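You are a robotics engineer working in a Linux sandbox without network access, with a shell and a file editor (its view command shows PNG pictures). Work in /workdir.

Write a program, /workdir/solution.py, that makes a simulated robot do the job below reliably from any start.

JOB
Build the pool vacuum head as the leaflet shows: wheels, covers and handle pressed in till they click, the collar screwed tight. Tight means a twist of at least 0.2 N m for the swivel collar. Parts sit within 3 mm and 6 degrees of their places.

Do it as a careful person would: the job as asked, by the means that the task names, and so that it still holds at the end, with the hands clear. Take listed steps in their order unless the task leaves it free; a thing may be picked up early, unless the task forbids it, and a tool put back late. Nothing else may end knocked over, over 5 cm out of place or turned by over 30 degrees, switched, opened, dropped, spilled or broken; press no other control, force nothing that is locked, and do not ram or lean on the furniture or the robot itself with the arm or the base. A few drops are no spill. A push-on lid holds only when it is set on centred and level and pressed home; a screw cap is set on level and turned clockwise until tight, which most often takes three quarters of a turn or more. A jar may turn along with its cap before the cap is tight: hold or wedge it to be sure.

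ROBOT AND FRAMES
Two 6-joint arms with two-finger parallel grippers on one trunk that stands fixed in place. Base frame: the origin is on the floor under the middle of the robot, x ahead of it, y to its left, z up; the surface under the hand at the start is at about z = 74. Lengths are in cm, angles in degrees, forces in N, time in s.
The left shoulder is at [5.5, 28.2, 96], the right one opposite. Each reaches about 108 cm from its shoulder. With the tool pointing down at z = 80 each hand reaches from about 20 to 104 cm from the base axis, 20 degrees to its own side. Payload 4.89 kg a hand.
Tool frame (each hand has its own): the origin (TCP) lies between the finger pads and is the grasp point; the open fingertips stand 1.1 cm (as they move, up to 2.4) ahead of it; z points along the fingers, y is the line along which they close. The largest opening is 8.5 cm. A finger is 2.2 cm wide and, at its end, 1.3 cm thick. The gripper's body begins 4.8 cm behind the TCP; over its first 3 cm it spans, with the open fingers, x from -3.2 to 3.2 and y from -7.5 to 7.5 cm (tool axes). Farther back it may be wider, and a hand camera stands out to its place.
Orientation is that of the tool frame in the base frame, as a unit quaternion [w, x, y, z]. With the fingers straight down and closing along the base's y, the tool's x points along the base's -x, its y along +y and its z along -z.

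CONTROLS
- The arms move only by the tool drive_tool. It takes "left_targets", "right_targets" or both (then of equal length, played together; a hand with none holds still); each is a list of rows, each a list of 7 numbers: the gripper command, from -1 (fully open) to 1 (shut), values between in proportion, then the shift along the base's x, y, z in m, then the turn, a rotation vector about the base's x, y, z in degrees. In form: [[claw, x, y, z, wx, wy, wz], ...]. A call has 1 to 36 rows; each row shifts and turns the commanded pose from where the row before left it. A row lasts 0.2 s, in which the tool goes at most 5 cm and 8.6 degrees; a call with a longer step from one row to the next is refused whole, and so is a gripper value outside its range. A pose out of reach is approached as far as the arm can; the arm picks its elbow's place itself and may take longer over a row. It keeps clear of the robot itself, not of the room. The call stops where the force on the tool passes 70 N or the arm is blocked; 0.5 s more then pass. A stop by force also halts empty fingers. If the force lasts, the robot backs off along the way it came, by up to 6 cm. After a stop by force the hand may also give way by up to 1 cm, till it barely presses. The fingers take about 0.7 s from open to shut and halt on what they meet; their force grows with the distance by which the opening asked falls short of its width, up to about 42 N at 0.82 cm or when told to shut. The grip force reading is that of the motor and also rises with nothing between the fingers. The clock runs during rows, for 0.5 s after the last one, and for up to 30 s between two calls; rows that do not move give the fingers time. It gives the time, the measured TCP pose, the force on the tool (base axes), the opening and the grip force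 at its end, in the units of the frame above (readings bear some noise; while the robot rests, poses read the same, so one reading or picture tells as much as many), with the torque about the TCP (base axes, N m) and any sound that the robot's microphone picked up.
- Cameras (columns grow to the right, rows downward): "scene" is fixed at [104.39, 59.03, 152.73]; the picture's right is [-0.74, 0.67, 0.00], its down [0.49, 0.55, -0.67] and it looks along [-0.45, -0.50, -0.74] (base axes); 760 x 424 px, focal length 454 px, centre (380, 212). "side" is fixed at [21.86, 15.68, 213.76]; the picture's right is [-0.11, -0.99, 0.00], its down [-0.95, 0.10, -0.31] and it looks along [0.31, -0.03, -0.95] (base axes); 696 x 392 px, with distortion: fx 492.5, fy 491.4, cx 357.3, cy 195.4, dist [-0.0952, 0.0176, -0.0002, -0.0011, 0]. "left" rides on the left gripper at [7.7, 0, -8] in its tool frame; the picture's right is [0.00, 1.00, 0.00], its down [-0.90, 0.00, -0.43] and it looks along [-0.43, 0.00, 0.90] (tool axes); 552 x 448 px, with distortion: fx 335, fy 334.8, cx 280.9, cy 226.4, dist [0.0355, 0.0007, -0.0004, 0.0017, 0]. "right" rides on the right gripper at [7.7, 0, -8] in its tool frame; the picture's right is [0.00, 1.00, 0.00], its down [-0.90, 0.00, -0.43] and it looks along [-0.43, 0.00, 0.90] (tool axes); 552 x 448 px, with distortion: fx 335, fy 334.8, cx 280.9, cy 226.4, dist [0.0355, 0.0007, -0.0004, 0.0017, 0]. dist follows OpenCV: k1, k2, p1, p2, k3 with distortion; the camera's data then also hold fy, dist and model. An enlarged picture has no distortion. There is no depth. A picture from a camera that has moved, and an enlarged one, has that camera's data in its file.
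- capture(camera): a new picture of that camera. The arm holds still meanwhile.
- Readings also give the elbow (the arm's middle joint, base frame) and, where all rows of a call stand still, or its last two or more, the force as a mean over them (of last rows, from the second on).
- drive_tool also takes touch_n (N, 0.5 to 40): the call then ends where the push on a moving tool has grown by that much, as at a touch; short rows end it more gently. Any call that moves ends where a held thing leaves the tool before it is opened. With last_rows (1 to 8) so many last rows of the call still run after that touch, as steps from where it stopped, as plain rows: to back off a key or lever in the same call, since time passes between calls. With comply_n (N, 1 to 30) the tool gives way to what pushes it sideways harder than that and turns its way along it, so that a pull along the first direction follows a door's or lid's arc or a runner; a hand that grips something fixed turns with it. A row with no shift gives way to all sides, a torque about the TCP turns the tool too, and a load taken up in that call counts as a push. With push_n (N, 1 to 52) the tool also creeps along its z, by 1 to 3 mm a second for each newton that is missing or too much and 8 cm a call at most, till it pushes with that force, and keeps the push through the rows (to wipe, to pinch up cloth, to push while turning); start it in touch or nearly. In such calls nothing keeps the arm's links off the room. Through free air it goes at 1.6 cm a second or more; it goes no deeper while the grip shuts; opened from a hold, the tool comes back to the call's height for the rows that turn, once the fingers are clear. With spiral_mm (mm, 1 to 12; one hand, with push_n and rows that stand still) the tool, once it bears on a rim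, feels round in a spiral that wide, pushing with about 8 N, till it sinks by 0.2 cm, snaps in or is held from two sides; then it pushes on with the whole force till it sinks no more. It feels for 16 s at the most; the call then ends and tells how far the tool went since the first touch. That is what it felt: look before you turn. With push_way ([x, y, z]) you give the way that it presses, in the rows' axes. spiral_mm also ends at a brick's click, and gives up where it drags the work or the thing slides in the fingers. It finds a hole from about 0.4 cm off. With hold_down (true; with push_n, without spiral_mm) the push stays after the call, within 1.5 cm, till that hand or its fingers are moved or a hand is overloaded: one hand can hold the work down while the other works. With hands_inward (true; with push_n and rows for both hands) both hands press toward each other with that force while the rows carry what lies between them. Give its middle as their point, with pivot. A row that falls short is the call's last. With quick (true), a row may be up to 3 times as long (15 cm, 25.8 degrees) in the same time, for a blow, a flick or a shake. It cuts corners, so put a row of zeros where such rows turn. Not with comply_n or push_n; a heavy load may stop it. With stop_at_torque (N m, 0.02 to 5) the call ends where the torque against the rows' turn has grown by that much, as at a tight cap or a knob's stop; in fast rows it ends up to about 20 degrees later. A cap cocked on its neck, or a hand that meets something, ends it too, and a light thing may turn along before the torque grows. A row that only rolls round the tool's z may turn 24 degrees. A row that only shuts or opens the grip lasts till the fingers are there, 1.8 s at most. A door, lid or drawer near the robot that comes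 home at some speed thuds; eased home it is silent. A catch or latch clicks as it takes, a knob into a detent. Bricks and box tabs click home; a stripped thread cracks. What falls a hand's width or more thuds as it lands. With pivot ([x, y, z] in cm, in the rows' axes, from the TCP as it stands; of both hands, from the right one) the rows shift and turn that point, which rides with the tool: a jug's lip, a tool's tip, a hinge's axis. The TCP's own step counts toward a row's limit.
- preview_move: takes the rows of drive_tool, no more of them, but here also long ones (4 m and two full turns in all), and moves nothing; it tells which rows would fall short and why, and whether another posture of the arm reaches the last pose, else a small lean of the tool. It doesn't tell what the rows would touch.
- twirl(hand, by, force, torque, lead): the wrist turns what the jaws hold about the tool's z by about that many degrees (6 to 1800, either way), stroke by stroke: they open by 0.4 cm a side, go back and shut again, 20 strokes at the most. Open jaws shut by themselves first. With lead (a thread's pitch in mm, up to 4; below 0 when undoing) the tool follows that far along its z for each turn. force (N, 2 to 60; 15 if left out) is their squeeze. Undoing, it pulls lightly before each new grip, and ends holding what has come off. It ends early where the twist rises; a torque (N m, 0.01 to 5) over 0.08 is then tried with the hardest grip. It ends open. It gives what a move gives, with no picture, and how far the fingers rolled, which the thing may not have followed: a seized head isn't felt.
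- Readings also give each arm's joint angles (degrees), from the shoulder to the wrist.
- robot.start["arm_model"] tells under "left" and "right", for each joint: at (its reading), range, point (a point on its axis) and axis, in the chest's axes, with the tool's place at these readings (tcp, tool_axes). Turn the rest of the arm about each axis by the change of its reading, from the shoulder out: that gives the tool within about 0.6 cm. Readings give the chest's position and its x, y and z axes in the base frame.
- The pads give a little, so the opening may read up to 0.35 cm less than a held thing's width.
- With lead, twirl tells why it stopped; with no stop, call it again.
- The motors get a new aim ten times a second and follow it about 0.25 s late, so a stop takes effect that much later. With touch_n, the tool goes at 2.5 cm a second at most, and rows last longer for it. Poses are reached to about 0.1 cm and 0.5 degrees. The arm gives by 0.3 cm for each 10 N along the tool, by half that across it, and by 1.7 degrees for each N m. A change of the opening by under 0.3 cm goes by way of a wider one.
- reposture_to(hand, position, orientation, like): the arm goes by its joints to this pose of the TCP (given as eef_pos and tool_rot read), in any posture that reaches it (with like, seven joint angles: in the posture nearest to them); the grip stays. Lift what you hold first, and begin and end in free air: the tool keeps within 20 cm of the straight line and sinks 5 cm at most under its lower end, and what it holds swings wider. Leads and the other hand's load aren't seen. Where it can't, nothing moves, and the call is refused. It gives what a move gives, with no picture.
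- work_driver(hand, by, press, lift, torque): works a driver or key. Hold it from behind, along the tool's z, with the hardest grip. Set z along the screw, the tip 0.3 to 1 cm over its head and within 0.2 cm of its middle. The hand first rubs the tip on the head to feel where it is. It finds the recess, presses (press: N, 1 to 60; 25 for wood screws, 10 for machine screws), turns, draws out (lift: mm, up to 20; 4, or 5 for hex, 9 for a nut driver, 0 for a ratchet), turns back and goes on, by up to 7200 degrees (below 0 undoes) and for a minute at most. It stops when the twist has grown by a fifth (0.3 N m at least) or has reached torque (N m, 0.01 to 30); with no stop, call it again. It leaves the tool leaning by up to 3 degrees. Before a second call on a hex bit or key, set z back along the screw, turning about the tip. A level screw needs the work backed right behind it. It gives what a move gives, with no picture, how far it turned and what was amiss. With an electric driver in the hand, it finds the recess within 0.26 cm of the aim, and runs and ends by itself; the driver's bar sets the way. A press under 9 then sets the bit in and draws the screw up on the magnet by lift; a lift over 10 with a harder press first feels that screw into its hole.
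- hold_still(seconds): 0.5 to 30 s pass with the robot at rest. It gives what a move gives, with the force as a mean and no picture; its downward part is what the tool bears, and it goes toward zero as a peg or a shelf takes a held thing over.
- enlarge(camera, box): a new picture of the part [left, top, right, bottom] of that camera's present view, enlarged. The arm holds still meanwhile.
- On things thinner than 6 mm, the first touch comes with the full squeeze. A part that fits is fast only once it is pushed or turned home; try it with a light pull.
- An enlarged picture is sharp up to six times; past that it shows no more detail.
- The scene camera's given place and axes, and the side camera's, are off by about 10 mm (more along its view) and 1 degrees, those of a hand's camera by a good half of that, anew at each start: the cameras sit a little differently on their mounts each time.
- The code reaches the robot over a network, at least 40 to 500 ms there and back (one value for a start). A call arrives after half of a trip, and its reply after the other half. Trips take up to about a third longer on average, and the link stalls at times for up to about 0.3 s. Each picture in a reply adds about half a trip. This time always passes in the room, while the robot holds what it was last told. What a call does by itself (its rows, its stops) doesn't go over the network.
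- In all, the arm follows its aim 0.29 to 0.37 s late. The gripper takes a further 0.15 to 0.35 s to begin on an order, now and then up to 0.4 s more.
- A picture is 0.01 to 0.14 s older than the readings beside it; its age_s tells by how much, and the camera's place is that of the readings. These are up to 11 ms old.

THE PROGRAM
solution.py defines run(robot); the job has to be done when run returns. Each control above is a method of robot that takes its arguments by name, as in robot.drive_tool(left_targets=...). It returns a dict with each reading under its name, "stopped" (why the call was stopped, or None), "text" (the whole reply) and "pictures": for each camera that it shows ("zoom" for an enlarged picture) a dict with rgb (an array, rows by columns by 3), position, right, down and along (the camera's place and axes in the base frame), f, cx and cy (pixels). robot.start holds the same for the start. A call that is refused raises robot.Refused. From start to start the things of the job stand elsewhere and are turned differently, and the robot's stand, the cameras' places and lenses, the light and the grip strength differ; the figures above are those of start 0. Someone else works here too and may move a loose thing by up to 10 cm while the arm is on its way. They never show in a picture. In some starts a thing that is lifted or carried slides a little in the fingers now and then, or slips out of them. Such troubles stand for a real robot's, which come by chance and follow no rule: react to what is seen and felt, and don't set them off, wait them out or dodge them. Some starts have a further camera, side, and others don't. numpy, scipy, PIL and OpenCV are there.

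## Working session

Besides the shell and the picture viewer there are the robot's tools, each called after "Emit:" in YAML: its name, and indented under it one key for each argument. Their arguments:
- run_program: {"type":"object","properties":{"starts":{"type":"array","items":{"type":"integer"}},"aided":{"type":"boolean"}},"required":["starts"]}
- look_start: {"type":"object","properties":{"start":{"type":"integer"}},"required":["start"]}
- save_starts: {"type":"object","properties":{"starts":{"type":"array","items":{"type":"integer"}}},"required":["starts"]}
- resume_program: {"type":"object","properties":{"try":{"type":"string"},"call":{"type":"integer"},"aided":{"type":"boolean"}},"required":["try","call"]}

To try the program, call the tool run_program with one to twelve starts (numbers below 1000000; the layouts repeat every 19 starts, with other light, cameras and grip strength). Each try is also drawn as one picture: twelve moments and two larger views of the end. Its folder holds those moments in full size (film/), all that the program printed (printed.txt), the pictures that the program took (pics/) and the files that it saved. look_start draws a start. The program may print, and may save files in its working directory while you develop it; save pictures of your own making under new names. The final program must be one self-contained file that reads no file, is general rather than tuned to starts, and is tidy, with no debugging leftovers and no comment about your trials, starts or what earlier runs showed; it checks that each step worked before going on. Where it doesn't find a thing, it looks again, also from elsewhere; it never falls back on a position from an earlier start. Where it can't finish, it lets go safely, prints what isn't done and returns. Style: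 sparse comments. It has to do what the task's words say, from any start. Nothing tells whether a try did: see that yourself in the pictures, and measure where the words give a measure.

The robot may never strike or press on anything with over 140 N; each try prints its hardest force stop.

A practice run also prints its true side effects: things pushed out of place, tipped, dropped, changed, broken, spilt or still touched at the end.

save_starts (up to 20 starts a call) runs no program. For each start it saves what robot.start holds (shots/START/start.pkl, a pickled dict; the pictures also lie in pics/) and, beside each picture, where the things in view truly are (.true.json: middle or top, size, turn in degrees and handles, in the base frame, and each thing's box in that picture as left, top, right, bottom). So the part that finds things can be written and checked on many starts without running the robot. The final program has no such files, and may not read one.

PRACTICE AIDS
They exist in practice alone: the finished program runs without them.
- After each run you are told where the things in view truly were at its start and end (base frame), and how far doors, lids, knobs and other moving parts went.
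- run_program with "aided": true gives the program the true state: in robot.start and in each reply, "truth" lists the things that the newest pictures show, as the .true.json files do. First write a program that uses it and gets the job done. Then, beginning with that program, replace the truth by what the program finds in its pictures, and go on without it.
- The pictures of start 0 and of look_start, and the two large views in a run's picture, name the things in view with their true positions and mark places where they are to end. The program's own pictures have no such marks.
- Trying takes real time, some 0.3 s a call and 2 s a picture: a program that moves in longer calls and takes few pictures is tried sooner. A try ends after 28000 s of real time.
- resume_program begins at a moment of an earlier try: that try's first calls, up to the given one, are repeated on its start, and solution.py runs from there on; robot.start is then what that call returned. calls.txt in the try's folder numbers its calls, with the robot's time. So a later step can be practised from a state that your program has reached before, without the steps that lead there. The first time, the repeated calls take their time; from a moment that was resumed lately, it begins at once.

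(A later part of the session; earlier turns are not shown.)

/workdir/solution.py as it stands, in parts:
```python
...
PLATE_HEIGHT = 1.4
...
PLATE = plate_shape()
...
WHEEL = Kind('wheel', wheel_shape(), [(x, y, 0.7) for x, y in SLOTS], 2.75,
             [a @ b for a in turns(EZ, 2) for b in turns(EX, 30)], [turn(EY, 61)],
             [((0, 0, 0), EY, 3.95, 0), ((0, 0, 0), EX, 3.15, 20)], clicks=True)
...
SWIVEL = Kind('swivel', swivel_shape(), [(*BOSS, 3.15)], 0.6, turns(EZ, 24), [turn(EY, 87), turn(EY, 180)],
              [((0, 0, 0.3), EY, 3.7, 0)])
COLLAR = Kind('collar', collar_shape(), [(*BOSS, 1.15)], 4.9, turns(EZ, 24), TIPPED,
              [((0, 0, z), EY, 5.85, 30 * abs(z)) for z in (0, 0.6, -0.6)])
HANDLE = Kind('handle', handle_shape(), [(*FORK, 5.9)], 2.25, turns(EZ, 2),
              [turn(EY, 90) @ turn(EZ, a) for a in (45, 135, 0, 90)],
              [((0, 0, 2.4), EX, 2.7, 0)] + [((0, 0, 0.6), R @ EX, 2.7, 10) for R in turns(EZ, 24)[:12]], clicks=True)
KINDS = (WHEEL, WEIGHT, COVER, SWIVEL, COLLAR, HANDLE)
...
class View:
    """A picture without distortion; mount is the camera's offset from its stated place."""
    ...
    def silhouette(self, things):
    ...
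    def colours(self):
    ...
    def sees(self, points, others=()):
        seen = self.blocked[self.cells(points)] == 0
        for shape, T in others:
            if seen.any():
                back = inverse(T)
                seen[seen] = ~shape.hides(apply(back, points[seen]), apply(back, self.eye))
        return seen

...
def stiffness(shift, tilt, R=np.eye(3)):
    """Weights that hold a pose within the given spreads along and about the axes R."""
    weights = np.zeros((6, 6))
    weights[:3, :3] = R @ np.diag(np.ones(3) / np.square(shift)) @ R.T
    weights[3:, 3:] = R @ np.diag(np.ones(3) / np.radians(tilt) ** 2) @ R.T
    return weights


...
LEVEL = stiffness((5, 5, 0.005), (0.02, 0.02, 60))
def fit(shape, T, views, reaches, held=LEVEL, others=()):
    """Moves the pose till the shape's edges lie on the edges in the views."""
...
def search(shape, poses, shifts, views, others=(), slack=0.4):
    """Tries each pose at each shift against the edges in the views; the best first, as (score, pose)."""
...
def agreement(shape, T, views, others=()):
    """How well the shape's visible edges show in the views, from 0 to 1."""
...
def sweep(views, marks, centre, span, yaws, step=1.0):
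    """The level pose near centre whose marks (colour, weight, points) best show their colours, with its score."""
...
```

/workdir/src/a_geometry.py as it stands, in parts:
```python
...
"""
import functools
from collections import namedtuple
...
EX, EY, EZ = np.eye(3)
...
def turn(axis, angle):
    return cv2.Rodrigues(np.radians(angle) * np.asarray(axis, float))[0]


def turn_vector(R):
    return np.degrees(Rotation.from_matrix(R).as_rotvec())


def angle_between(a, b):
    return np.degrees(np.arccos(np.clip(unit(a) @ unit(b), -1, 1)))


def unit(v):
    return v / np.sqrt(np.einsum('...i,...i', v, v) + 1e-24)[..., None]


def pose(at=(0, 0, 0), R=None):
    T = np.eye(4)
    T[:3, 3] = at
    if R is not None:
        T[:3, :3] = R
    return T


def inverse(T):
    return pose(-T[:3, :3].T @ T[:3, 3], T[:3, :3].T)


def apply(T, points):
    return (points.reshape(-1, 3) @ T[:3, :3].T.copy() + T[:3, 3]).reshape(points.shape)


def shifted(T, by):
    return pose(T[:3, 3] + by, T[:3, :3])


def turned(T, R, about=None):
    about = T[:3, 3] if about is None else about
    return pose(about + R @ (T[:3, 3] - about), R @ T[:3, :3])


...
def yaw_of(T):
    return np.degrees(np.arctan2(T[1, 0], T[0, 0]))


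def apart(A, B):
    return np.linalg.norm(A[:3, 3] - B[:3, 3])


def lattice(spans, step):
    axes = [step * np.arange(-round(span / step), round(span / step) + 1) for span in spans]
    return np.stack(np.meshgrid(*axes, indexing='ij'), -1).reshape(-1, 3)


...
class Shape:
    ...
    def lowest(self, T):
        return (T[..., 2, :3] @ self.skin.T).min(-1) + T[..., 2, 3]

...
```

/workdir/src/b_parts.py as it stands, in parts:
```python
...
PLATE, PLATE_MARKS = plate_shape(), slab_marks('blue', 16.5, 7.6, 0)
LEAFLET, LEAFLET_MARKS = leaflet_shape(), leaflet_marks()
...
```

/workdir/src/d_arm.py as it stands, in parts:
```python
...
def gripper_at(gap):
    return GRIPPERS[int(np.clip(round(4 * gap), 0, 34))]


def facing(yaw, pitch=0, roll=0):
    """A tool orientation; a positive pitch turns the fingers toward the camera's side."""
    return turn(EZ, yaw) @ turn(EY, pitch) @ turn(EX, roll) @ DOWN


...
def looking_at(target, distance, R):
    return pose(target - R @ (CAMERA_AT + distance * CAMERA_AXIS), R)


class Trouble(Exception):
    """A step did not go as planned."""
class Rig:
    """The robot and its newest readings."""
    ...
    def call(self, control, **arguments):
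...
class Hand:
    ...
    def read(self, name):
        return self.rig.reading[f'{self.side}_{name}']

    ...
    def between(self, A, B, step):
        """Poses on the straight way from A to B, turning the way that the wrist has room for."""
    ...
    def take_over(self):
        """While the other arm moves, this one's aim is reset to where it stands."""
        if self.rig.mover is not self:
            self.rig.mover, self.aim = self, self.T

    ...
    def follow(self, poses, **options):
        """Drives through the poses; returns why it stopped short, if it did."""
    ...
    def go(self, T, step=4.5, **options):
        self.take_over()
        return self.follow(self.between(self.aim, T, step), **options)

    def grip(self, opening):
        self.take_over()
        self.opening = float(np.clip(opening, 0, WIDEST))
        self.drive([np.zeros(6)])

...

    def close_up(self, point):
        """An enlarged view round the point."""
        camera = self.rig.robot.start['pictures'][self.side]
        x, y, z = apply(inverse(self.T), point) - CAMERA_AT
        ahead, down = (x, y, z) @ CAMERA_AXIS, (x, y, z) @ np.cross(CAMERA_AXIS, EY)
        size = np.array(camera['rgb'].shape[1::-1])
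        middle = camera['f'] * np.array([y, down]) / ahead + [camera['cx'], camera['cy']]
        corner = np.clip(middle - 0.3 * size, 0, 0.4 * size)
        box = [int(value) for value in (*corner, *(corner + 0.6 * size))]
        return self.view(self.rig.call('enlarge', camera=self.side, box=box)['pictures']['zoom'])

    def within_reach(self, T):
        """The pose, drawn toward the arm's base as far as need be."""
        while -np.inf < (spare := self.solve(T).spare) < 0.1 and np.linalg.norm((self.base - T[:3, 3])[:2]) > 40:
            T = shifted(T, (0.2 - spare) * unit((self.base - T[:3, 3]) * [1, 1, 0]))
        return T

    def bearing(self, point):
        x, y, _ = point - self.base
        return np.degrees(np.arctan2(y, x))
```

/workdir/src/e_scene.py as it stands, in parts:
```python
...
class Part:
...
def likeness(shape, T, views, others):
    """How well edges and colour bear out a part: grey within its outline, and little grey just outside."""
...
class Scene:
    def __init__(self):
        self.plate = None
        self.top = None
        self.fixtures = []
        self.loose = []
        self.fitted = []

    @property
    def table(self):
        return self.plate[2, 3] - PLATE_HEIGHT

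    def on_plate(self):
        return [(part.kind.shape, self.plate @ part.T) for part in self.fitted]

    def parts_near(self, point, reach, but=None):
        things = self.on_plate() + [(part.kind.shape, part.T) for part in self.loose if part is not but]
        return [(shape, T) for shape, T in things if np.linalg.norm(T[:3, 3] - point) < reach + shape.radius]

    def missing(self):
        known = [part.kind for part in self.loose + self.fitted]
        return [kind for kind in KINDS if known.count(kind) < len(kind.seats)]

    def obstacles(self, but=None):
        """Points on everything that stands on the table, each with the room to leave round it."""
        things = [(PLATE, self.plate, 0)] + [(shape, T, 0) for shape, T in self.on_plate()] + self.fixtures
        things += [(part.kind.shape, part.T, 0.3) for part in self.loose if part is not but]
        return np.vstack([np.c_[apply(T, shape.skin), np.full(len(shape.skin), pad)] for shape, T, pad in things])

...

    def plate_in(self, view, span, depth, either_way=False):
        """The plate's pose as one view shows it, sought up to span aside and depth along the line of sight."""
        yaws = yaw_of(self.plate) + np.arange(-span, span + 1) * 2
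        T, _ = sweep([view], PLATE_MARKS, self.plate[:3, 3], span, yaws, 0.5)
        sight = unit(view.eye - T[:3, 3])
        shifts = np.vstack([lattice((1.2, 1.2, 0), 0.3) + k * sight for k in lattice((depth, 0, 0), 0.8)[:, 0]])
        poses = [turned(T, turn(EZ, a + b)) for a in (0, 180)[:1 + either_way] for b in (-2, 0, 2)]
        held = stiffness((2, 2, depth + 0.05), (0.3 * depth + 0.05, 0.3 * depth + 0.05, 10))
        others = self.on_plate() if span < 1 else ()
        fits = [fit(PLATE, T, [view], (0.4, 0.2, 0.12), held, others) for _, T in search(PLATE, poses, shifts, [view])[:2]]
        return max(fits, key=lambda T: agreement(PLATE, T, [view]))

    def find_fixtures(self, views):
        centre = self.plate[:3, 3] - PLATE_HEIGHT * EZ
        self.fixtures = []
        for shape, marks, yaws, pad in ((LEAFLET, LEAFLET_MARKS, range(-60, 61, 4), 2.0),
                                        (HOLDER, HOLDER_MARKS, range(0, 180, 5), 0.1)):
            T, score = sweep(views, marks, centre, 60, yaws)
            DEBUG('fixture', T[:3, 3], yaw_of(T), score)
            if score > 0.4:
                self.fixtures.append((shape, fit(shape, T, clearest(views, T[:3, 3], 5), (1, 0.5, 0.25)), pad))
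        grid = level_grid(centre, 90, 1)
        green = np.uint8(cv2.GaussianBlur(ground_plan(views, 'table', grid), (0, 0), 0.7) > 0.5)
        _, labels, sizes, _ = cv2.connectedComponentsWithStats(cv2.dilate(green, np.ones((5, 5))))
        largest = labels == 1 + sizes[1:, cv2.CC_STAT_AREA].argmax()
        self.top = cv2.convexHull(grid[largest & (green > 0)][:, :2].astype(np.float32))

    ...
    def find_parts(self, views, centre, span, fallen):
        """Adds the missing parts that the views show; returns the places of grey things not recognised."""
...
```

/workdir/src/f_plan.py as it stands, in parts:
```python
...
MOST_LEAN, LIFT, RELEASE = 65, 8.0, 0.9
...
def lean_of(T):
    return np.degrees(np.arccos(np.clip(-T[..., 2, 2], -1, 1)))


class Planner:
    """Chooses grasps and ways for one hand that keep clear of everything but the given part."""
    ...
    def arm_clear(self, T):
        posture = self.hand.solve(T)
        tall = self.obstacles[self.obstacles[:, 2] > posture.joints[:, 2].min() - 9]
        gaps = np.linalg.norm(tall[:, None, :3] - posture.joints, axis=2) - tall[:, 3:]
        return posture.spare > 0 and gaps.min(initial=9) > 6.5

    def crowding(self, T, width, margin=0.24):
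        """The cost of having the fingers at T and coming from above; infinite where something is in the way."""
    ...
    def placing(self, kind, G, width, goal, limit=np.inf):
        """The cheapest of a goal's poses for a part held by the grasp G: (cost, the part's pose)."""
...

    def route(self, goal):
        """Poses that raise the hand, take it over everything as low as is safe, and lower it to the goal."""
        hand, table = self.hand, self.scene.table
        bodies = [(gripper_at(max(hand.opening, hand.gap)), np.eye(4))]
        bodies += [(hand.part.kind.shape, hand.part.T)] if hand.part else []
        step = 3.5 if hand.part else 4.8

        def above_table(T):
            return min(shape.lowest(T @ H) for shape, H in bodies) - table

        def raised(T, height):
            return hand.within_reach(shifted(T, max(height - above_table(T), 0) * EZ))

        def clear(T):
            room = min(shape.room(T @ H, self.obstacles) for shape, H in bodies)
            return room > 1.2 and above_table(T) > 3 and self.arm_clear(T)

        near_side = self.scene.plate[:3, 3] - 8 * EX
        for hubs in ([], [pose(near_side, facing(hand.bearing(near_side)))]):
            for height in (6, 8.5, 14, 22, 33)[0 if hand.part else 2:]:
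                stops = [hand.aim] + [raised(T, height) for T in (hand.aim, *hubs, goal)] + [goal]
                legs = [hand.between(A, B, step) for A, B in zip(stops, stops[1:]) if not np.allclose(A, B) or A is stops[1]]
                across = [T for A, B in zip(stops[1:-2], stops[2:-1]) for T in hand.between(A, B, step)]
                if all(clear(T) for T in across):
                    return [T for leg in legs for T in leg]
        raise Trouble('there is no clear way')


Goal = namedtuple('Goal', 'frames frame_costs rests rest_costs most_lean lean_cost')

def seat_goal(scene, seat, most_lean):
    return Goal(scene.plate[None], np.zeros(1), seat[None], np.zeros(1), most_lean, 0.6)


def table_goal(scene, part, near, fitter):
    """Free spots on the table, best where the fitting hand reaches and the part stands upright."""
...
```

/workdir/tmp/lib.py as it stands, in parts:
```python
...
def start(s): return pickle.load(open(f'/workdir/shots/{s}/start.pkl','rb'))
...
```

View /workdir/tmp/a.png

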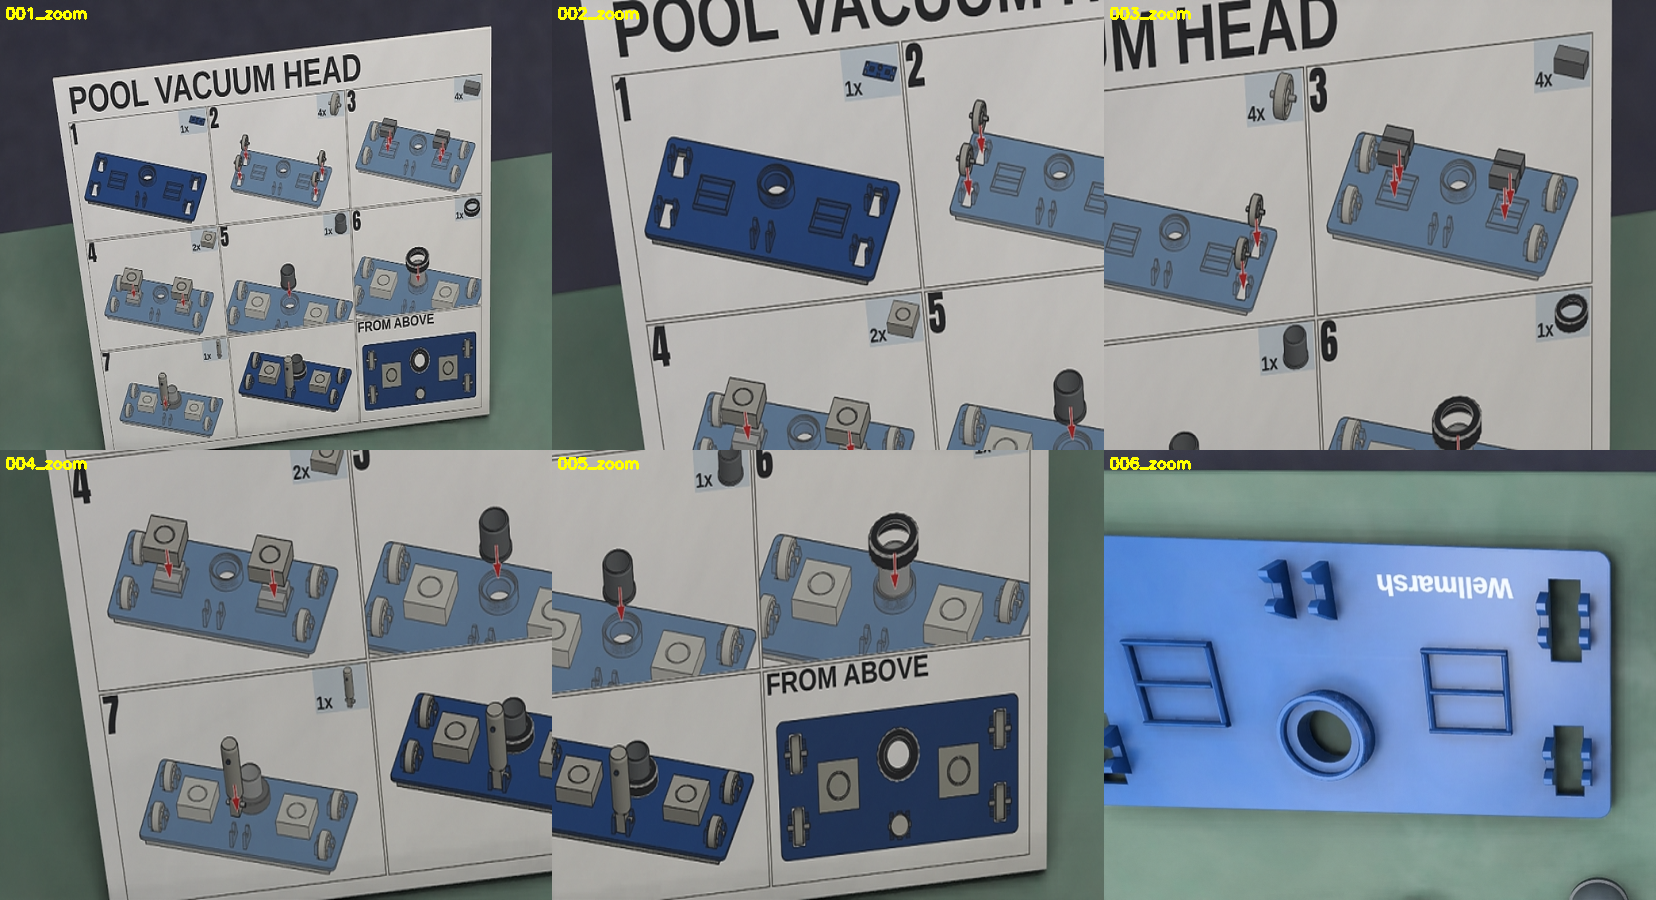

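```bash
cd /workdir && python3 - <<'EOF'
import re
def sub(fn, a, b):
    s=open(fn).read(); assert s.count(a)==1,(fn,a,s.count(a)); open(fn,'w').write(s.replace(a,b))
# scene additions
sub('src/e_scene.py', """        self.fitted = []

""", """        self.fitted = []
        self.leads = []

""")
sub('src/e_scene.py', """    def obstacles(self, but=None):""", """    def open_seats(self, kind):
        return [seat for seat in kind.seats if not any(p.kind is kind and apart(p.T, seat) < 1 for p in self.fitted)]

    def lose(self, part):
        self.loose.remove(part)
        self.leads.append(part.T[:3, 3])

    def review(self, view):
        \"\"\"Forgets the loose parts whose places the view shows to be bare.\"\"\"
        for part in self.loose[:]:
            sight = view.eye - part.T[:3, 3]
            points = apply(part.T, part.kind.shape.skin)
            if np.linalg.norm(sight) < 50 and angle_between(sight, EZ) < 55 and view.sees(points).mean() > 0.8:
                if view.colours['grey'][view.silhouette([points]) > view.blocked].mean() < 0.15:
                    DEBUG('gone', part.kind.name, part.T[:3, 3])
                    self.lose(part)

    def obstacles(self, but=None):""")
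s=open('src/e_scene.py').read()
a=s.index("    def plate_in("); b=s.index("    def find_fixtures")
s=s[:a]+'''    def plate_in(self, view, span, depth=0.0, either_way=False, hiding=()):
        """The plate's pose as one view shows it, sought up to span aside and depth along the line of sight."""
        T, hiding = self.plate, list(hiding)
        if span:
            T, _ = sweep([view], PLATE_MARKS, T[:3, 3], span, yaw_of(T) + 2 * np.arange(-span, span + 1), 0.5)
        else:
            hiding += self.on_plate()
        sight = unit(view.eye - T[:3, 3])
        shifts = np.vstack([lattice((1.2, 1.2, 0), 0.3) + k * sight for k in lattice((depth, 0, 0), 0.8)[:, 0]])
        poses = [turned(T, turn(EZ, a + b)) for a in (0, 180)[:1 + either_way] for b in (-2, 0, 2)]
        held = stiffness((2, 2, depth + 0.03), (0.3 * depth + 0.02, 0.3 * depth + 0.02, 10))
        fits = [fit(PLATE, T, [view], (0.4, 0.2, 0.12), held, hiding)
                for _, T in search(PLATE, poses, shifts, [view], hiding)[:2]]
        return max(((agreement(PLATE, T, [view], hiding), T) for T in fits), key=lambda item: item[0])

'''+s[b:]
open('src/e_scene.py','w').write(s)
s=open('src/f_plan.py').read()
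a=s.index("    def route("); b=s.index("Goal = namedtuple")
s=s[:a]+'''    def bodies(self):
        carried = [(self.hand.part.kind.shape, self.hand.part.T)] if self.hand.part else []
        return [(gripper_at(max(self.hand.opening, self.hand.gap)), np.eye(4))] + carried

    def above_table(self, T):
        return min(shape.lowest(T @ H) for shape, H in self.bodies()) - self.scene.table

    def free(self, T):
        room = min(shape.room(T @ H, self.obstacles) for shape, H in self.bodies())
        return room > 1.2 and self.above_table(T) > 3 and self.arm_clear(T)

    def route(self, goal):
        """Poses that raise the hand, take it over everything as low as is safe, and lower it to the goal."""
        hand = self.hand
        step = 3.5 if hand.part else 4.8
        tall = [part.T[:2, 3] for part in self.scene.loose if part.kind is HANDLE]

        def raised(T, height):
            return hand.within_reach(shifted(T, max(height - self.above_table(T), 0) * EZ))

        def joined(stops):
            return [T for A, B in zip(stops, stops[1:]) if not np.allclose(A, B) for T in hand.between(A, B, step)]

        def passes(T):
            near_tall = any(np.linalg.norm(T[:2, 3] - place) < 15 for place in tall)
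            return self.free(T) and not (near_tall and self.above_table(T) < 13)

        hand.take_over()
        near_side = self.scene.plate[:3, 3] - 8 * EX
        for hubs in ([], [pose(near_side, facing(hand.bearing(near_side)))]):
            for height in (6, 8.5, 13.5, 22, 33)[0 if hand.part else 2:]:
                stops = [raised(T, height) for T in (hand.aim, *hubs, goal)]
                if all(passes(T) for T in joined(stops)):
                    return joined([hand.aim, *stops, goal])
        raise Trouble('there is no clear way')

    def viewpoints(self, target, distance):
        """Free poses from which the camera sees the target, each from another side."""
        found = []
        for yaw in (0, -75, 75, -40, 40):
            poses = [looking_at(target, distance + extra, facing(self.hand.bearing(target) + yaw, pitch))
                     for extra in (0, 10) for pitch in (0, -15, -30)]
            found += [T for T in poses if self.above_table(T) > 13 and self.free(T)][:1]
        return found


'''+s[b:]
open('src/f_plan.py','w').write(s)
s=open('src/d_arm.py').read()
a=s.index("    def close_up("); b=s.index("    def within_reach")
open('tmp/close_up.txt','w').write(s[a:b])
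s=s[:a]+s[b:]
open('src/d_arm.py','w').write(s)
EOF
cat > src/g_job.py <<'EOF'


# ---------------------------------------------------------------- the job

TABLE_NEAR = 74.0
TOUCH = 4


def above(T, height):
    return shifted(T, height * EZ)


def seating_error(kind, seat, T):
    """How far a pose is from a seat, in cm and degrees, for the nearest of the turns that look alike."""
    if kind is WHEEL:
        askew = min(angle_between(seat[:3, 0], s * T[:3, 0]) for s in (-1, 1))
    elif kind in (SWIVEL, COLLAR):
        askew = angle_between(seat[:3, 2], T[:3, 2])
    else:
        askew = np.linalg.norm(turn_vector((inverse(seat) @ T @ kind.likes)[:, :3, :3]), axis=1).min()
    return apart(seat, T), askew


class Job:
    def __init__(self, robot):
        self.rig = Rig(robot)
        self.hands = [Hand(self.rig, side) for side in ('left', 'right')]
        self.scene = Scene()

    # ---- moving

    def move(self, hand, goal, part=None):
        """Takes the hand through free air; before the table is surveyed it stays high and goes straight."""
        if self.scene.top is None:
            stopped = hand.go(goal)
        else:
            stopped = hand.follow(Planner(self.scene, hand, part).route(goal))
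        if stopped or apart(hand.T, goal) > 2:
            raise Trouble(f'the {hand.side} hand did not get through: {stopped}')
        if hand.part and not hand.holds:
            raise Trouble(f'the {hand.part.kind.name} slipped out')

    def park(self, hand):
        home = pose(hand.base + [34.5, hand.sign * 25.8, 9], facing(0))
        if apart(hand.T, home) > 3:
            self.move(hand, home)

    def travel(self, hand, goal, part=None):
        for other in self.hands:
            if other is not hand:
                self.park(other)
        self.move(hand, goal, part)

    def lower(self, hand, goal, start, step, beyond=0.0):
        """Feels its way down from start above the goal; returns how high above it the hand ends."""
        heights = np.linspace(start, -beyond, int((start + beyond) / step) + 2)[1:]
        hand.follow([above(goal, z) for z in heights], touch_n=TOUCH)
        return hand.T[2, 3] - goal[2, 3]

    def back_off(self, hand, height):
        hand.take_over()
        hand.go(hand.within_reach(above(hand.aim, height)), 2)

    def let_go(self, hand):
        hand.grip(hand.gap + RELEASE)
        hand.part = None
        self.back_off(hand, LIFT)

    # ---- looking

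    def look(self, hand):
        view = hand.view()
        self.scene.review(view)
        return view

    def survey(self):
        """Finds the plate, calibrates both hand cameras on it, and maps the table."""
        pictures = self.rig.robot.start['pictures']
        self.spot_plate([hand.view(pictures[hand.side]) for hand in self.hands] + [View(pictures['scene'], np.eye(4))])
        views = []
        for hand in self.hands:
            views += self.calibrate(hand) + self.overview(hand)
        self.scene.find_fixtures(views)
        self.scene.leads = self.scene.find_parts(views, self.scene.plate[:3, 3] + 8 * EX, 60, False)

    def spot_plate(self, views):
        centre = np.array([65, 0, TABLE_NEAR + PLATE_HEIGHT])
        for hand in [*self.hands, None]:
            self.scene.plate, score = sweep(views, PLATE_MARKS, centre, 50, range(0, 180, 5))
            if score > 0.45:
                return
            if hand:
                views = views + self.overview(hand, centre)
        raise Trouble('the plate is not to be seen')

    def calibrate(self, hand):
        scene = self.scene
        for attempt in range(3):
            views, poses = [], []
            hand.mount[:] = np.eye(4)
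            for yaw, pitch in ((-80, 0), (0, 25), (0, -20), (80, 0)):
                middle = scene.plate[:3, 3]
                R = facing(hand.bearing(middle) + hand.sign * yaw * (1 - 0.15 * attempt), pitch)
                self.travel(hand, hand.within_reach(looking_at(middle, 30, R)))
                views.append(hand.view())
                poses.append(scene.plate_in(views[-1], 8, 3.2, either_way=True)[1])
            plate = calibrate(PLATE, poses, views)
            scores = [agreement(PLATE, plate, [view]) for view in views]
            DEBUG('calibrated', hand.side, plate[:3, 3], yaw_of(plate), hand.mount[:3, 3], np.array(scores))
            if min(scores) > 0.48:
                scene.plate = plate
                return views
            self.spot_plate(views[-1:] + [View(self.rig.call('capture', camera='scene')['pictures']['scene'], np.eye(4))])
        raise Trouble(f'the {hand.side} camera could not be calibrated')

    def overview(self, hand, centre=None):
        x, y, z = self.scene.plate[:3, 3] if centre is None else centre
        views = []
        if self.scene.top is None:
            self.travel(hand, hand.within_reach(pose((*hand.T[:2, 3], z + 29.6), facing(0))))
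        for ahead, aside in ((-10, 14), (14, 14), (14, 38), (-10, 38)):
            at = x + ahead, np.clip(y + hand.sign * aside, -54, 54), z + 29.6
            self.travel(hand, hand.within_reach(pose(at, facing(0))))
            views.append(hand.view())
        return views

    def nearer_hand(self, point):
        return min(self.hands, key=lambda hand: np.linalg.norm(hand.base - point) - 8 * (hand is self.rig.mover))

    def views_of(self, place, hand=None, distance=28):
        """Yields views of a place from one side after another."""
        hand = hand or self.nearer_hand(place)
        for T in Planner(self.scene, hand).viewpoints(place, distance):
            try:
                self.travel(hand, T)
            except Trouble:
                if hand.part:
                    raise
            else:
                yield self.look(hand)

    def relocate_plate(self, hand):
        scene, hiding = self.scene, []
        for view in self.views_of(scene.plate[:3, 3], hand, 34):
            hiding = [(hand.part.kind.shape, hand.T @ hand.part.T)] if hand.part else []
            for span in (0, 16):
                score, T = scene.plate_in(view, span, hiding=hiding)
                DEBUG('relocate', span, score, T[:3, 3], yaw_of(T))
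                if score > 0.48:
                    scene.plate = above(T, scene.plate[2, 3] - T[2, 3])
                    return
        raise Trouble('the plate is not where it was')

    def find_missing(self, kind):
        """Follows up the places where parts were lost; searches the whole table when none of this kind is known."""
        scene = self.scene
        for widen in (False, True):
            if widen and not any(part.kind is kind for part in scene.loose):
                views = [view for hand in self.hands for view in self.overview(hand)]
                scene.leads += scene.find_parts(views, scene.plate[:3, 3] + 8 * EX, 60, True)
            for follow_up in range(6):
                if not (scene.leads and scene.missing()):
                    break
                place = np.array([*scene.leads.pop(0)[:2], scene.table + 1])
                views = list(itertools.islice(self.views_of(place), 3))
                doubts = scene.find_parts(views, place, 18, True)
                scene.leads += [doubt for doubt in doubts if np.linalg.norm(doubt - place) > 6]
            scene.leads = []
        if not any(part.kind is kind for part in scene.loose):
            raise Trouble('none is to be seen')

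    def refine(self, part, view, span):
        """Corrects a loose part's pose from a close view; False where it is not there."""
        shape, others = part.kind.shape, self.scene.parts_near(part.T[:3, 3], 8, but=part)
        others.append((PLATE, self.scene.plate))
        poses = [turned(part.T, turn(EZ, yaw)) for yaw in (0, -10, 10)]
        starts = [part.T, search(shape, poses, lattice((span, span, 0), 0.2), [view], others)[0][1]]
        fits = [fit(shape, T, [view], (0.3, 0.2, 0.12), LEVEL, others) for T in starts]
        scores = [likeness(shape, T, [view], others) for T in fits]
        best = fits[int(scores[1] > scores[0] + 0.02)]
        DEBUG('  refine', np.array(scores), best[:2, 3] - part.T[:2, 3], yaw_of(best @ inverse(part.T)))
        if max(scores) > 0.28:
            part.T = best
        return max(scores) > 0.28

    def see_plate(self, view, hiding=()):
        """Corrects the plate's pose from a close view; returns how much too high that view shows things."""
        score, T = self.scene.plate_in(view, 0, hiding=hiding)
        bias = T[2, 3] - self.scene.plate[2, 3]
        DEBUG('  plate', score, T[:3, 3] - self.scene.plate[:3, 3], yaw_of(T @ inverse(self.scene.plate)))
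        if score < 0.42:
            return None
        self.scene.plate = above(pose(T[:3, 3], turn(EZ, yaw_of(T))), -bias)
        return bias

    def see_held(self, hand, view, bias):
        """Corrects the held part's place in the fingers, where it may have slid."""
        shape, expected = hand.part.kind.shape, above(hand.T @ hand.part.T, bias)
        steady = fit(shape, expected, [view], (0.25, 0.15, 0.1))
        R = hand.T[:3, :3]
        poses = [turned(expected, turn(R[:, 1], angle)) for angle in range(-24, 25, 6)]
        starts = [steady, search(shape, poses, lattice((1.2, 0, 1.2), 0.2) @ R.T, [view], slack=0.2)[0][1]]
        slid = [fit(shape, T, [view], (0.25, 0.15, 0.1), stiffness((0.5, 0.1, 0.5), (0.3, 10, 0.3), R)) for T in starts]
        scores = [agreement(shape, T, [view]) + 0.06 * (T is steady) for T in (steady, *slid)]
        best = (steady, *slid)[np.argmax(scores)]
        DEBUG('  held', np.array(scores), *[np.r_[(T[:3, 3] - expected[:3, 3]) @ R, turn_vector(T[:3, :3] @ expected[:3, :3].T) @ R] for T in (steady, slid[np.argmax(scores[1:])])])
        if max(scores) < 0.3:
            raise Trouble('it does not show in the fingers as expected')
        hand.part.T = inverse(hand.T) @ above(best, -bias)

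    # ---- handling

    def pick(self, plan):
        scene, hand, part = self.scene, plan.hand, plan.part
        planner = Planner(scene, hand, part)
        wide = gripper_at(plan.width + 2 * RELEASE)
        roomy = all(wide.room(above(part.T @ plan.grasp, z), planner.obstacles) > 0.4 for z in (0, 2, 4))
        hand.opening = plan.width + RELEASE * (1 + roomy)
        self.travel(hand, above(part.T @ plan.grasp, LIFT), part)
        view = self.look(hand)
        if part in scene.loose and not self.refine(part, view, 1.2):
            scene.lose(part)
        if part not in scene.loose:
            raise Trouble('it is not where it was')
        goal = part.T @ plan.grasp
        if Planner(scene, hand, part).crowding(goal, plan.width, 0.05) == np.inf:
            raise Trouble('the fingers have no room round it')
        clear = min(apply(part.T, part.kind.shape.skin)[:, 2].max() - wide.lowest(goal) + 0.6, LIFT - 0.5)
        hand.go(above(goal, clear), 2)
        if self.lower(hand, goal, clear, 0.4) > 0.35:
            scene.lose(part)
            raise Trouble('the fingers met something on the way down')
        held = inverse(plan.grasp)
        hand.grip(0)
        held[[0, 2], 3] = (inverse(hand.T) @ part.T)[[0, 2], 3]
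        hand.part, hand.width = Part(part.kind, held), plan.width
        scene.loose.remove(part)
        DEBUG('  gap', hand.gap, inverse(hand.T)[:3] @ goal[:, 3])
        if not hand.holds:
            raise Trouble('the fingers did not close on it')

    def set_down(self, hand, near):
        scene, part = self.scene, hand.part
        goal = table_goal(scene, part, near, self.nearer_hand(scene.plate[:3, 3]))
        _, target = Planner(scene, hand).placing(part.kind, inverse(part.T), hand.width, goal)
        if target is None:
            raise Trouble('there is nowhere to set it down')
        self.travel(hand, above(target @ inverse(part.T), 4.5))
        self.see_held(hand, self.look(hand), 0)
        goal = target @ inverse(part.T)
        hand.go(above(goal, 1.5), 0.5, touch_n=TOUCH)
        if self.lower(hand, goal, 1.5, 0.15, 0.6) > 0.8 or not hand.holds:
            raise Trouble('it did not come down on the table')
        scene.loose.append(Part(part.kind, target))
        self.let_go(hand)

    def line_up(self, hand, seat):
        """Holds the part over its seat and looks at both; returns the tool's pose that seats it."""
        scene, part = self.scene, hand.part
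        for _ in range(3):
            goal = seat_goal(scene, seat, max(part.kind.lean, 30))
            _, target = Planner(scene, hand).placing(part.kind, inverse(part.T), hand.width, goal)
            if target is None:
                raise Trouble('this grasp does not reach the seat')
            target = inverse(scene.plate) @ target
            highest = max(apply(T, shape.skin)[:, 2].max() for shape, T in [(PLATE, scene.plate)] + scene.on_plate())
            hover = above(scene.plate @ target, highest + 0.7 - part.kind.shape.lowest(scene.plate @ target))
            hover = hover @ inverse(part.T)
            if np.linalg.norm((hover - hand.T)[:2]) < 0.6:
                hand.go(hover, 1.5)
            else:
                self.travel(hand, hover)
            view = self.look(hand)
            if not hand.holds:
                raise Trouble('it slipped out')
            bias = self.see_plate(view, [(part.kind.shape, hand.T @ part.T)])
            if bias is None:
                self.relocate_plate(hand)
                continue
            self.see_held(hand, view, bias)
            goal = scene.plate @ target @ inverse(part.T)
            if np.linalg.norm((goal - hand.T)[:3, :3]) < 0.15:
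                return goal
        raise Trouble('it could not be lined up with its seat')

    def press(self, hand, goal):
        """Presses ever harder till the part clicks."""
        for force in (10, 20, 30):
            if 'snap' in hand.heard or not hand.holds:
                break
            hand.follow([above(hand.aim, -z) for z in np.arange(0.1, 0.9 + force / 25, 0.1)], touch_n=force)
            DEBUG('  press', force, hand.T[:3, 3] - goal[:3, 3], hand.read('ft_force'), hand.heard)

    def insert(self, hand, seat):
        scene, kind = self.scene, hand.part.kind
        for _ in range(4):
            goal = self.line_up(hand, seat)
            hand.heard = ''
            if hand.go(above(goal, kind.rise + 0.4), 0.5, touch_n=TOUCH):
                continue
            high = self.lower(hand, goal, kind.rise + 0.4, 0.14, 0.4)
            DEBUG('  lowered', hand.T[:3, 3] - goal[:3, 3], hand.read('ft_force'), hand.heard)
            if not hand.holds:
                raise Trouble('it slipped out')
            if kind.clicks and high < 0.9:
                self.press(hand, goal)
                high = hand.T[2, 3] - goal[2, 3]
            if kind is COLLAR and high < 1.6:
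                return self.screw(hand, goal)
            if 'snap' in hand.heard or high < 0.28:
                return
            self.back_off(hand, kind.rise + 0.6 - high)
        raise Trouble('it would not go in')

    def screw(self, hand, goal):
        DEBUG('screw here', len(_LOG))
        raise SystemExit

    def check_seated(self, hand, kind, seat):
        """Looks at the part just let go; one that sits badly counts as loose again."""
        scene = self.scene
        view = self.look(hand)
        bias = self.see_plate(view, [(kind.shape, scene.plate @ seat)]) or 0
        others = scene.on_plate() + [(PLATE, scene.plate)]
        expected = above(scene.plate @ seat, bias)
        T = fit(kind.shape, expected, [view], (0.3, 0.2, 0.12), LEVEL, others)
        score = agreement(kind.shape, T, [view], others)
        off, askew = seating_error(kind, expected, T)
        DEBUG('  seated', score, off, askew)
        if 'snap' not in hand.heard and (score < 0.3 or off > 0.3 or askew > 6):
            scene.leads.append(expected[:3, 3])
            raise Trouble('it does not sit right')
        scene.fitted.append(Part(kind, seat))

    # ---- deciding

    def cheapest(self, parts, goal_for):
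        best = None
        for part in parts:
            goal = goal_for(part)
            for hand in sorted(self.hands, key=lambda hand: np.linalg.norm(hand.base - part.T[:3, 3])):
                change = 3 * (hand is not self.rig.mover)
                plan = Planner(self.scene, hand, part).plan(goal, best.cost - change if best else np.inf)
                best = plan._replace(cost=plan.cost + change) if plan else best
        return best

    def advance(self, kind):
        """Fits one part of the kind, or else moves a part to where that can be done."""
        scene = self.scene
        self.find_missing(kind)
        parts = [part for part in scene.loose if part.kind is kind]
        middle = np.mean([part.T[:3, 3] for part in parts], 0)
        seat = max(scene.open_seats(kind), key=lambda seat: np.linalg.norm((scene.plate @ seat)[:3, 3] - middle))
        plan = self.cheapest(parts, lambda part: seat_goal(scene, seat, kind.lean))
        if plan:
            DEBUG(kind.name, plan.hand.side, plan.part.T[:3, 3], 'cost', plan.cost, 'lean', lean_of(plan.part.T @ plan.grasp), 't', self.rig.reading['t'], 'call', len(_LOG))
            self.pick(plan)
            self.insert(plan.hand, seat)
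            self.let_go(plan.hand)
            self.check_seated(plan.hand, kind, seat)
            return
        fitter = self.nearer_hand((scene.plate @ seat)[:3, 3])
        plan = self.cheapest(parts, lambda part: table_goal(scene, part, part.T[:3, 3], fitter))
        if not plan:
            raise Trouble('there is no way to take hold of it')
        DEBUG('relay', kind.name, plan.hand.side, plan.part.T[:3, 3], plan.target[:3, 3], 'call', len(_LOG))
        self.pick(plan)
        self.set_down(plan.hand, plan.target[:3, 3])

    def recover(self):
        """Gets the hands empty and off the work, noting where a dropped part is to be sought."""
        for hand in self.hands:
            for _ in range(2):
                if hand.holds:
                    try:
                        self.set_down(hand, hand.T[:3, 3])
                    except Trouble as trouble:
                        print(f'setting down: {trouble}')
            if hand.holds:
                self.lower(hand, hand.aim, 0, 0.4, hand.T[2, 3] - self.scene.table)
            if hand.part:
                self.scene.leads.insert(0, (hand.T @ hand.part.T)[:3, 3])
                hand.grip(max(hand.gap, hand.width) + RELEASE)
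                hand.part = None
            if hand.T[2, 3] < self.scene.table + 12:
                self.back_off(hand, LIFT)

    def build(self):
        self.survey()
        for kind in KINDS:
            for _ in range(3 * len(kind.seats) + 6):
                if self.scene.open_seats(kind):
                    try:
                        self.advance(kind)
                    except Trouble as trouble:
                        print(f'{kind.name}: {trouble}')
                        self.recover()
            if self.scene.open_seats(kind):
                return


def run(robot):
    job = Job(robot)
    try:
        job.build()
        for hand in job.hands:
            job.park(hand)
    except Trouble as trouble:
        print(f'Stopped: {trouble}')
    left = [f'{len(seats)} x {kind.name}' for kind in KINDS if (seats := job.scene.open_seats(kind))]
    print('Not fitted: ' + ', '.join(left) if left else 'The vacuum head is built.')
EOF
sed -i 's/^import functools$/import functools\nimport itertools/' src/a_geometry.py
cat > tmp/dev.py <<'EOF'


import pickle as _pickle, time as _time, traceback as _traceback
np.set_printoptions(suppress=True, linewidth=200, legacy='1.25')
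_OUT = []
def DEBUG(*a):
    _OUT.append(' '.join(str(np.round(x, 2) if isinstance(x, (np.ndarray, float, np.floating)) else x) for x in a))
_print = print
def print(*a):
    DEBUG('!!', *a, 'call', len(_LOG)); _print(*a)
_run = run
class _Logged:
    def __init__(s, robot):
        s._r = robot; s.start = robot.start; s.Refused = robot.Refused; s.log = [('start', {}, robot.start)]
    def __getattr__(s, name):
        f = getattr(s._r, name)
        def g(**k):
            try: r = f(**k)
            except s.Refused as e:
                s.log.append((name, k, {'refused': str(e)})); raise
            s.log.append((name, k, r)); return r
        return g
_Job_init = Job.__init__
def _init(self, robot):
    _Job_init(self, robot); globals()['_JOB'] = self
Job.__init__ = _init
def run(robot):
    w = _Logged(robot); t0 = _time.process_time(); w0 = _time.time()
    globals()['_LOG'] = w.log
    try: _run(w)
    except BaseException: print(_traceback.format_exc()[-900:])
    finally:
        _pickle.dump(w.log, open('log.pkl', 'wb'))
        j = _JOB; sc = j.scene
        _pickle.dump(dict(plate=sc.plate, top=sc.top, fixtures=[('LEAFLET' if s is LEAFLET else 'HOLDER', T, p) for s, T, p in sc.fixtures],
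            loose=[(p.kind.name, p.T) for p in sc.loose], fitted=[(p.kind.name, p.T) for p in sc.fitted], mover=j.rig.mover and j.rig.mover.side,
            hands={h.side: dict(mount=h.mount, opening=h.opening, aim=h.aim, width=h.width, part=h.part and (h.part.kind.name, h.part.T)) for h in j.hands}), open('state.pkl', 'wb'))
        open('debug.txt', 'w').write('\n'.join(_OUT) + '\n')
        _print('calls', len(w.log), 'cpu %.0f' % (_time.process_time() - t0), 'wall %.0f' % (_time.time() - w0), 't', j.rig.reading['t'])
EOF
cat > tmp/build.sh <<'EOF'
#!/bin/bash
cd /workdir
if [ "$1" = final ]; then cat src/[a-g]_*.py | grep -v '^ *DEBUG(' > solution.py; else cat src/[a-g]_*.py tmp/dev.py $@ > solution.py; fi
python3 -m py_compile solution.py && wc -l solution.py; rm -rf __pycache__
EOF
chmod +x tmp/build.sh; tmp/build.sh; python3 -m pyflakes solution.py 2>&1 | head
```

```text
1572 solution.py
python3.13: No module named pyflakes
```

Emit:
run_program:
  starts: [0,5]
  aided: true

```text
start 0: the program ran to its end; ended at 507 s after 283 calls; force stops 0; side effects: vac collar is still touched; picture: runs/008_start0/film.png
truly, at the start (base frame, cm): vacuum plate middle [55.0, 7.2, 75.8], turned -91.0 degrees; steel weight middle [79.5, -6.1, 74.9], turned 128.0 degrees; steel weight middle [71.0, -17.8, 74.9], turned -96.0 degrees; steel weight middle [81.4, -18.5, 74.9], turned 179.0 degrees; steel weight middle [65.9, -15.1, 74.9], turned 20.0 degrees; hose swivel middle [69.8, 22.4, 76.0], turned -139.0 degrees; vacuum wheel middle [77.8, 17.6, 76.0], turned 165.0 degrees; vacuum wheel middle [49.7, 45.7, 76.0], turned 126.0 degrees; vacuum wheel middle [73.0, 2.4, 76.0], turned -178.0 degrees; vacuum wheel middle [86.5, 15.1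, 76.0], turned -36.0 degrees; weight cover middle [61.3, -25.3, 75.1], turned 172.0 degrees; weight cover middle [69.5, -38.5, 75.1], turned -24.0 degrees; swivel collar middle [72.4, 9.7, 74.9], turned -71.0 degrees; pole handle middle [48.9, 29.2, 79.9], turned 121.0 degrees; parts holder middle [63.8, 36.0, 74.6], turned -90.0 degrees
truly, at the end (base frame, cm): vacuum plate middle [54.7, 7.1, 75.8], turned -91.0 degrees; steel weight middle [53.7, 15.5, 76.3], turned 89.0 degrees; steel weight middle [55.9, 15.5, 76.3], turned -91.0 degrees; steel weight middle [55.6, -1.2, 76.3], turned 89.0 degrees; steel weight middle [53.4, -1.2, 76.3], turned 89.0 degrees; hose swivel middle [57.2, 7.1, 78.5], turned -139.0 degrees; vacuum wheel middle [50.5, -6.8, 76.1], turned 89.0 degrees; vacuum wheel middle [58.5, -7.0, 76.1], turned 89.0 degrees; vacuum wheel middle [58.9, 21.0, 76.1], turned -91.0 degrees; vacuum wheel middle [50.9, 21.2, 76.1], turned 89.0 degrees; weight cover middle [54.6, -1.2, 76.6], turned 179.0 degrees; weight cover middle [54.8, 15.4, 76.6], turned -1.0 degrees; swivel collar middle [57.3, 7.1, 77.2], turned -78.0 degrees; pole handle middle [48.9, 29.2, 79.9], turned 121.0 degrees; parts holder middle [63.8, 36.0, 74.6], turned -90.0 degrees; leaflet middle [101.6, 15.8, 87.3], turned -91.0 degrees
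weight: it would not go in
collar: it could not be lined up with its seat
collar: it could not be lined up with its seat
Traceback (most recent call last):
  File "solution.py", line 1563, in run
    try: _run(w)
         ~~~~^^^
  File "solution.py", line 1527, in run
    job.build()
    ~~~~~~~~~^^
  File "solution.py", line 1516, in build
    self.advance(kind)
    ~~~~~~~~~~~~^^^^^^
  File "solution.py", line 1480, in advance
    self.insert(plan.hand, seat)
    ~~~~~~~~~~~^^^^^^^^^^^^^^^^^
  File "solution.py", line 1431, in insert
    return self.screw(hand, goal)
           ~~~~~~~~~~^^^^^^^^^^^^
  File "solution.py", line 1439, in screw
    raise SystemExit
SystemExit

calls 284 cpu 41 wall 596 t 507.3

start 5: the program ran to its end; ended at 483 s after 242 calls; force stops 0; side effects: vac collar is still touched; picture: runs/008_start5/film.png
truly, at the start (base frame, cm): vacuum plate middle [66.3, -21.8, 75.8], turned -90.0 degrees; steel weight middle [60.3, -58.0, 74.9], turned 24.0 degrees; steel weight middle [85.7, -27.1, 74.9], turned -164.0 degrees; steel weight middle [55.7, -24.7, 74.9], turned -110.0 degrees; steel weight middle [61.5, -45.0, 74.9], turned 131.0 degrees; hose swivel middle [97.0, -23.6, 76.0], turned 69.0 degrees; vacuum wheel middle [74.3, 20.9, 76.0], turned 15.0 degrees; vacuum wheel middle [79.0, -3.9, 76.0], turned 12.0 degrees; vacuum wheel middle [58.9, 2.6, 76.0], turned -20.0 degrees; vacuum wheel middle [90.2, -4.6, 76.0], turned -53.0 degrees; weight cover middle [90.7, -36.2, 75.1], turned 170.0 degrees; weight cover middle [83.4, -57.9, 75.1], turned -2.0 degrees; swivel collar middle [82.2, -19.1, 74.9], turned -136.0 degrees; pole handle middle [81.3, -33.5, 79.9], turned -129.0 degrees; parts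 holder middle [73.8, 6.0, 74.6], turned -90.0 degrees
truly, at the end (base frame, cm): vacuum plate middle [66.0, -21.9, 75.8], turned -91.0 degrees; steel weight middle [67.2, -13.6, 76.3], turned 89.0 degrees; steel weight middle [67.0, -30.2, 76.3], turned 90.0 degrees; steel weight middle [65.0, -13.6, 76.3], turned -91.0 degrees; steel weight middle [64.9, -30.1, 76.5], turned 89.0 degrees; hose swivel middle [68.6, -21.9, 78.5], turned 75.0 degrees; vacuum wheel middle [62.1, -7.8, 76.1], turned 89.0 degrees; vacuum wheel middle [61.9, -35.8, 76.1], turned 89.0 degrees; vacuum wheel middle [69.9, -35.9, 76.1], turned -90.0 degrees; vacuum wheel middle [70.1, -7.9, 76.1], turned -91.0 degrees; weight cover middle [66.0, -30.2, 76.8], turned 180.0 degrees; weight cover middle [66.1, -13.6, 76.6], turned 0.0 degrees; swivel collar middle [68.6, -21.9, 77.2], turned -150.0 degrees; pole handle middle [81.3, -33.5, 79.9], turned -129.0 degrees; parts holder middle [73.8, 6.0, 74.6], turned -90.0 degrees; leaflet middle [112.0, -15.1, 87.3], turned -90.0 degrees
weight: it would not go in
swivel: this grasp does not reach the seat
Traceback (most recent call last):
  File "solution.py", line 1563, in run
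    try: _run(w)
         ~~~~^^^
  File "solution.py", line 1527, in run
    job.build()
    ~~~~~~~~~^^
  File "solution.py", line 1516, in build
    self.advance(kind)
    ~~~~~~~~~~~~^^^^^^
  File "solution.py", line 1480, in advance
    self.insert(plan.hand, seat)
    ~~~~~~~~~~~^^^^^^^^^^^^^^^^^
  File "solution.py", line 1431, in insert
    return self.screw(hand, goal)
           ~~~~~~~~~~^^^^^^^^^^^^
  File "solution.py", line 1439, in screw
    raise SystemExit
SystemExit

calls 243 cpu 37 wall 549 t 483.2
```

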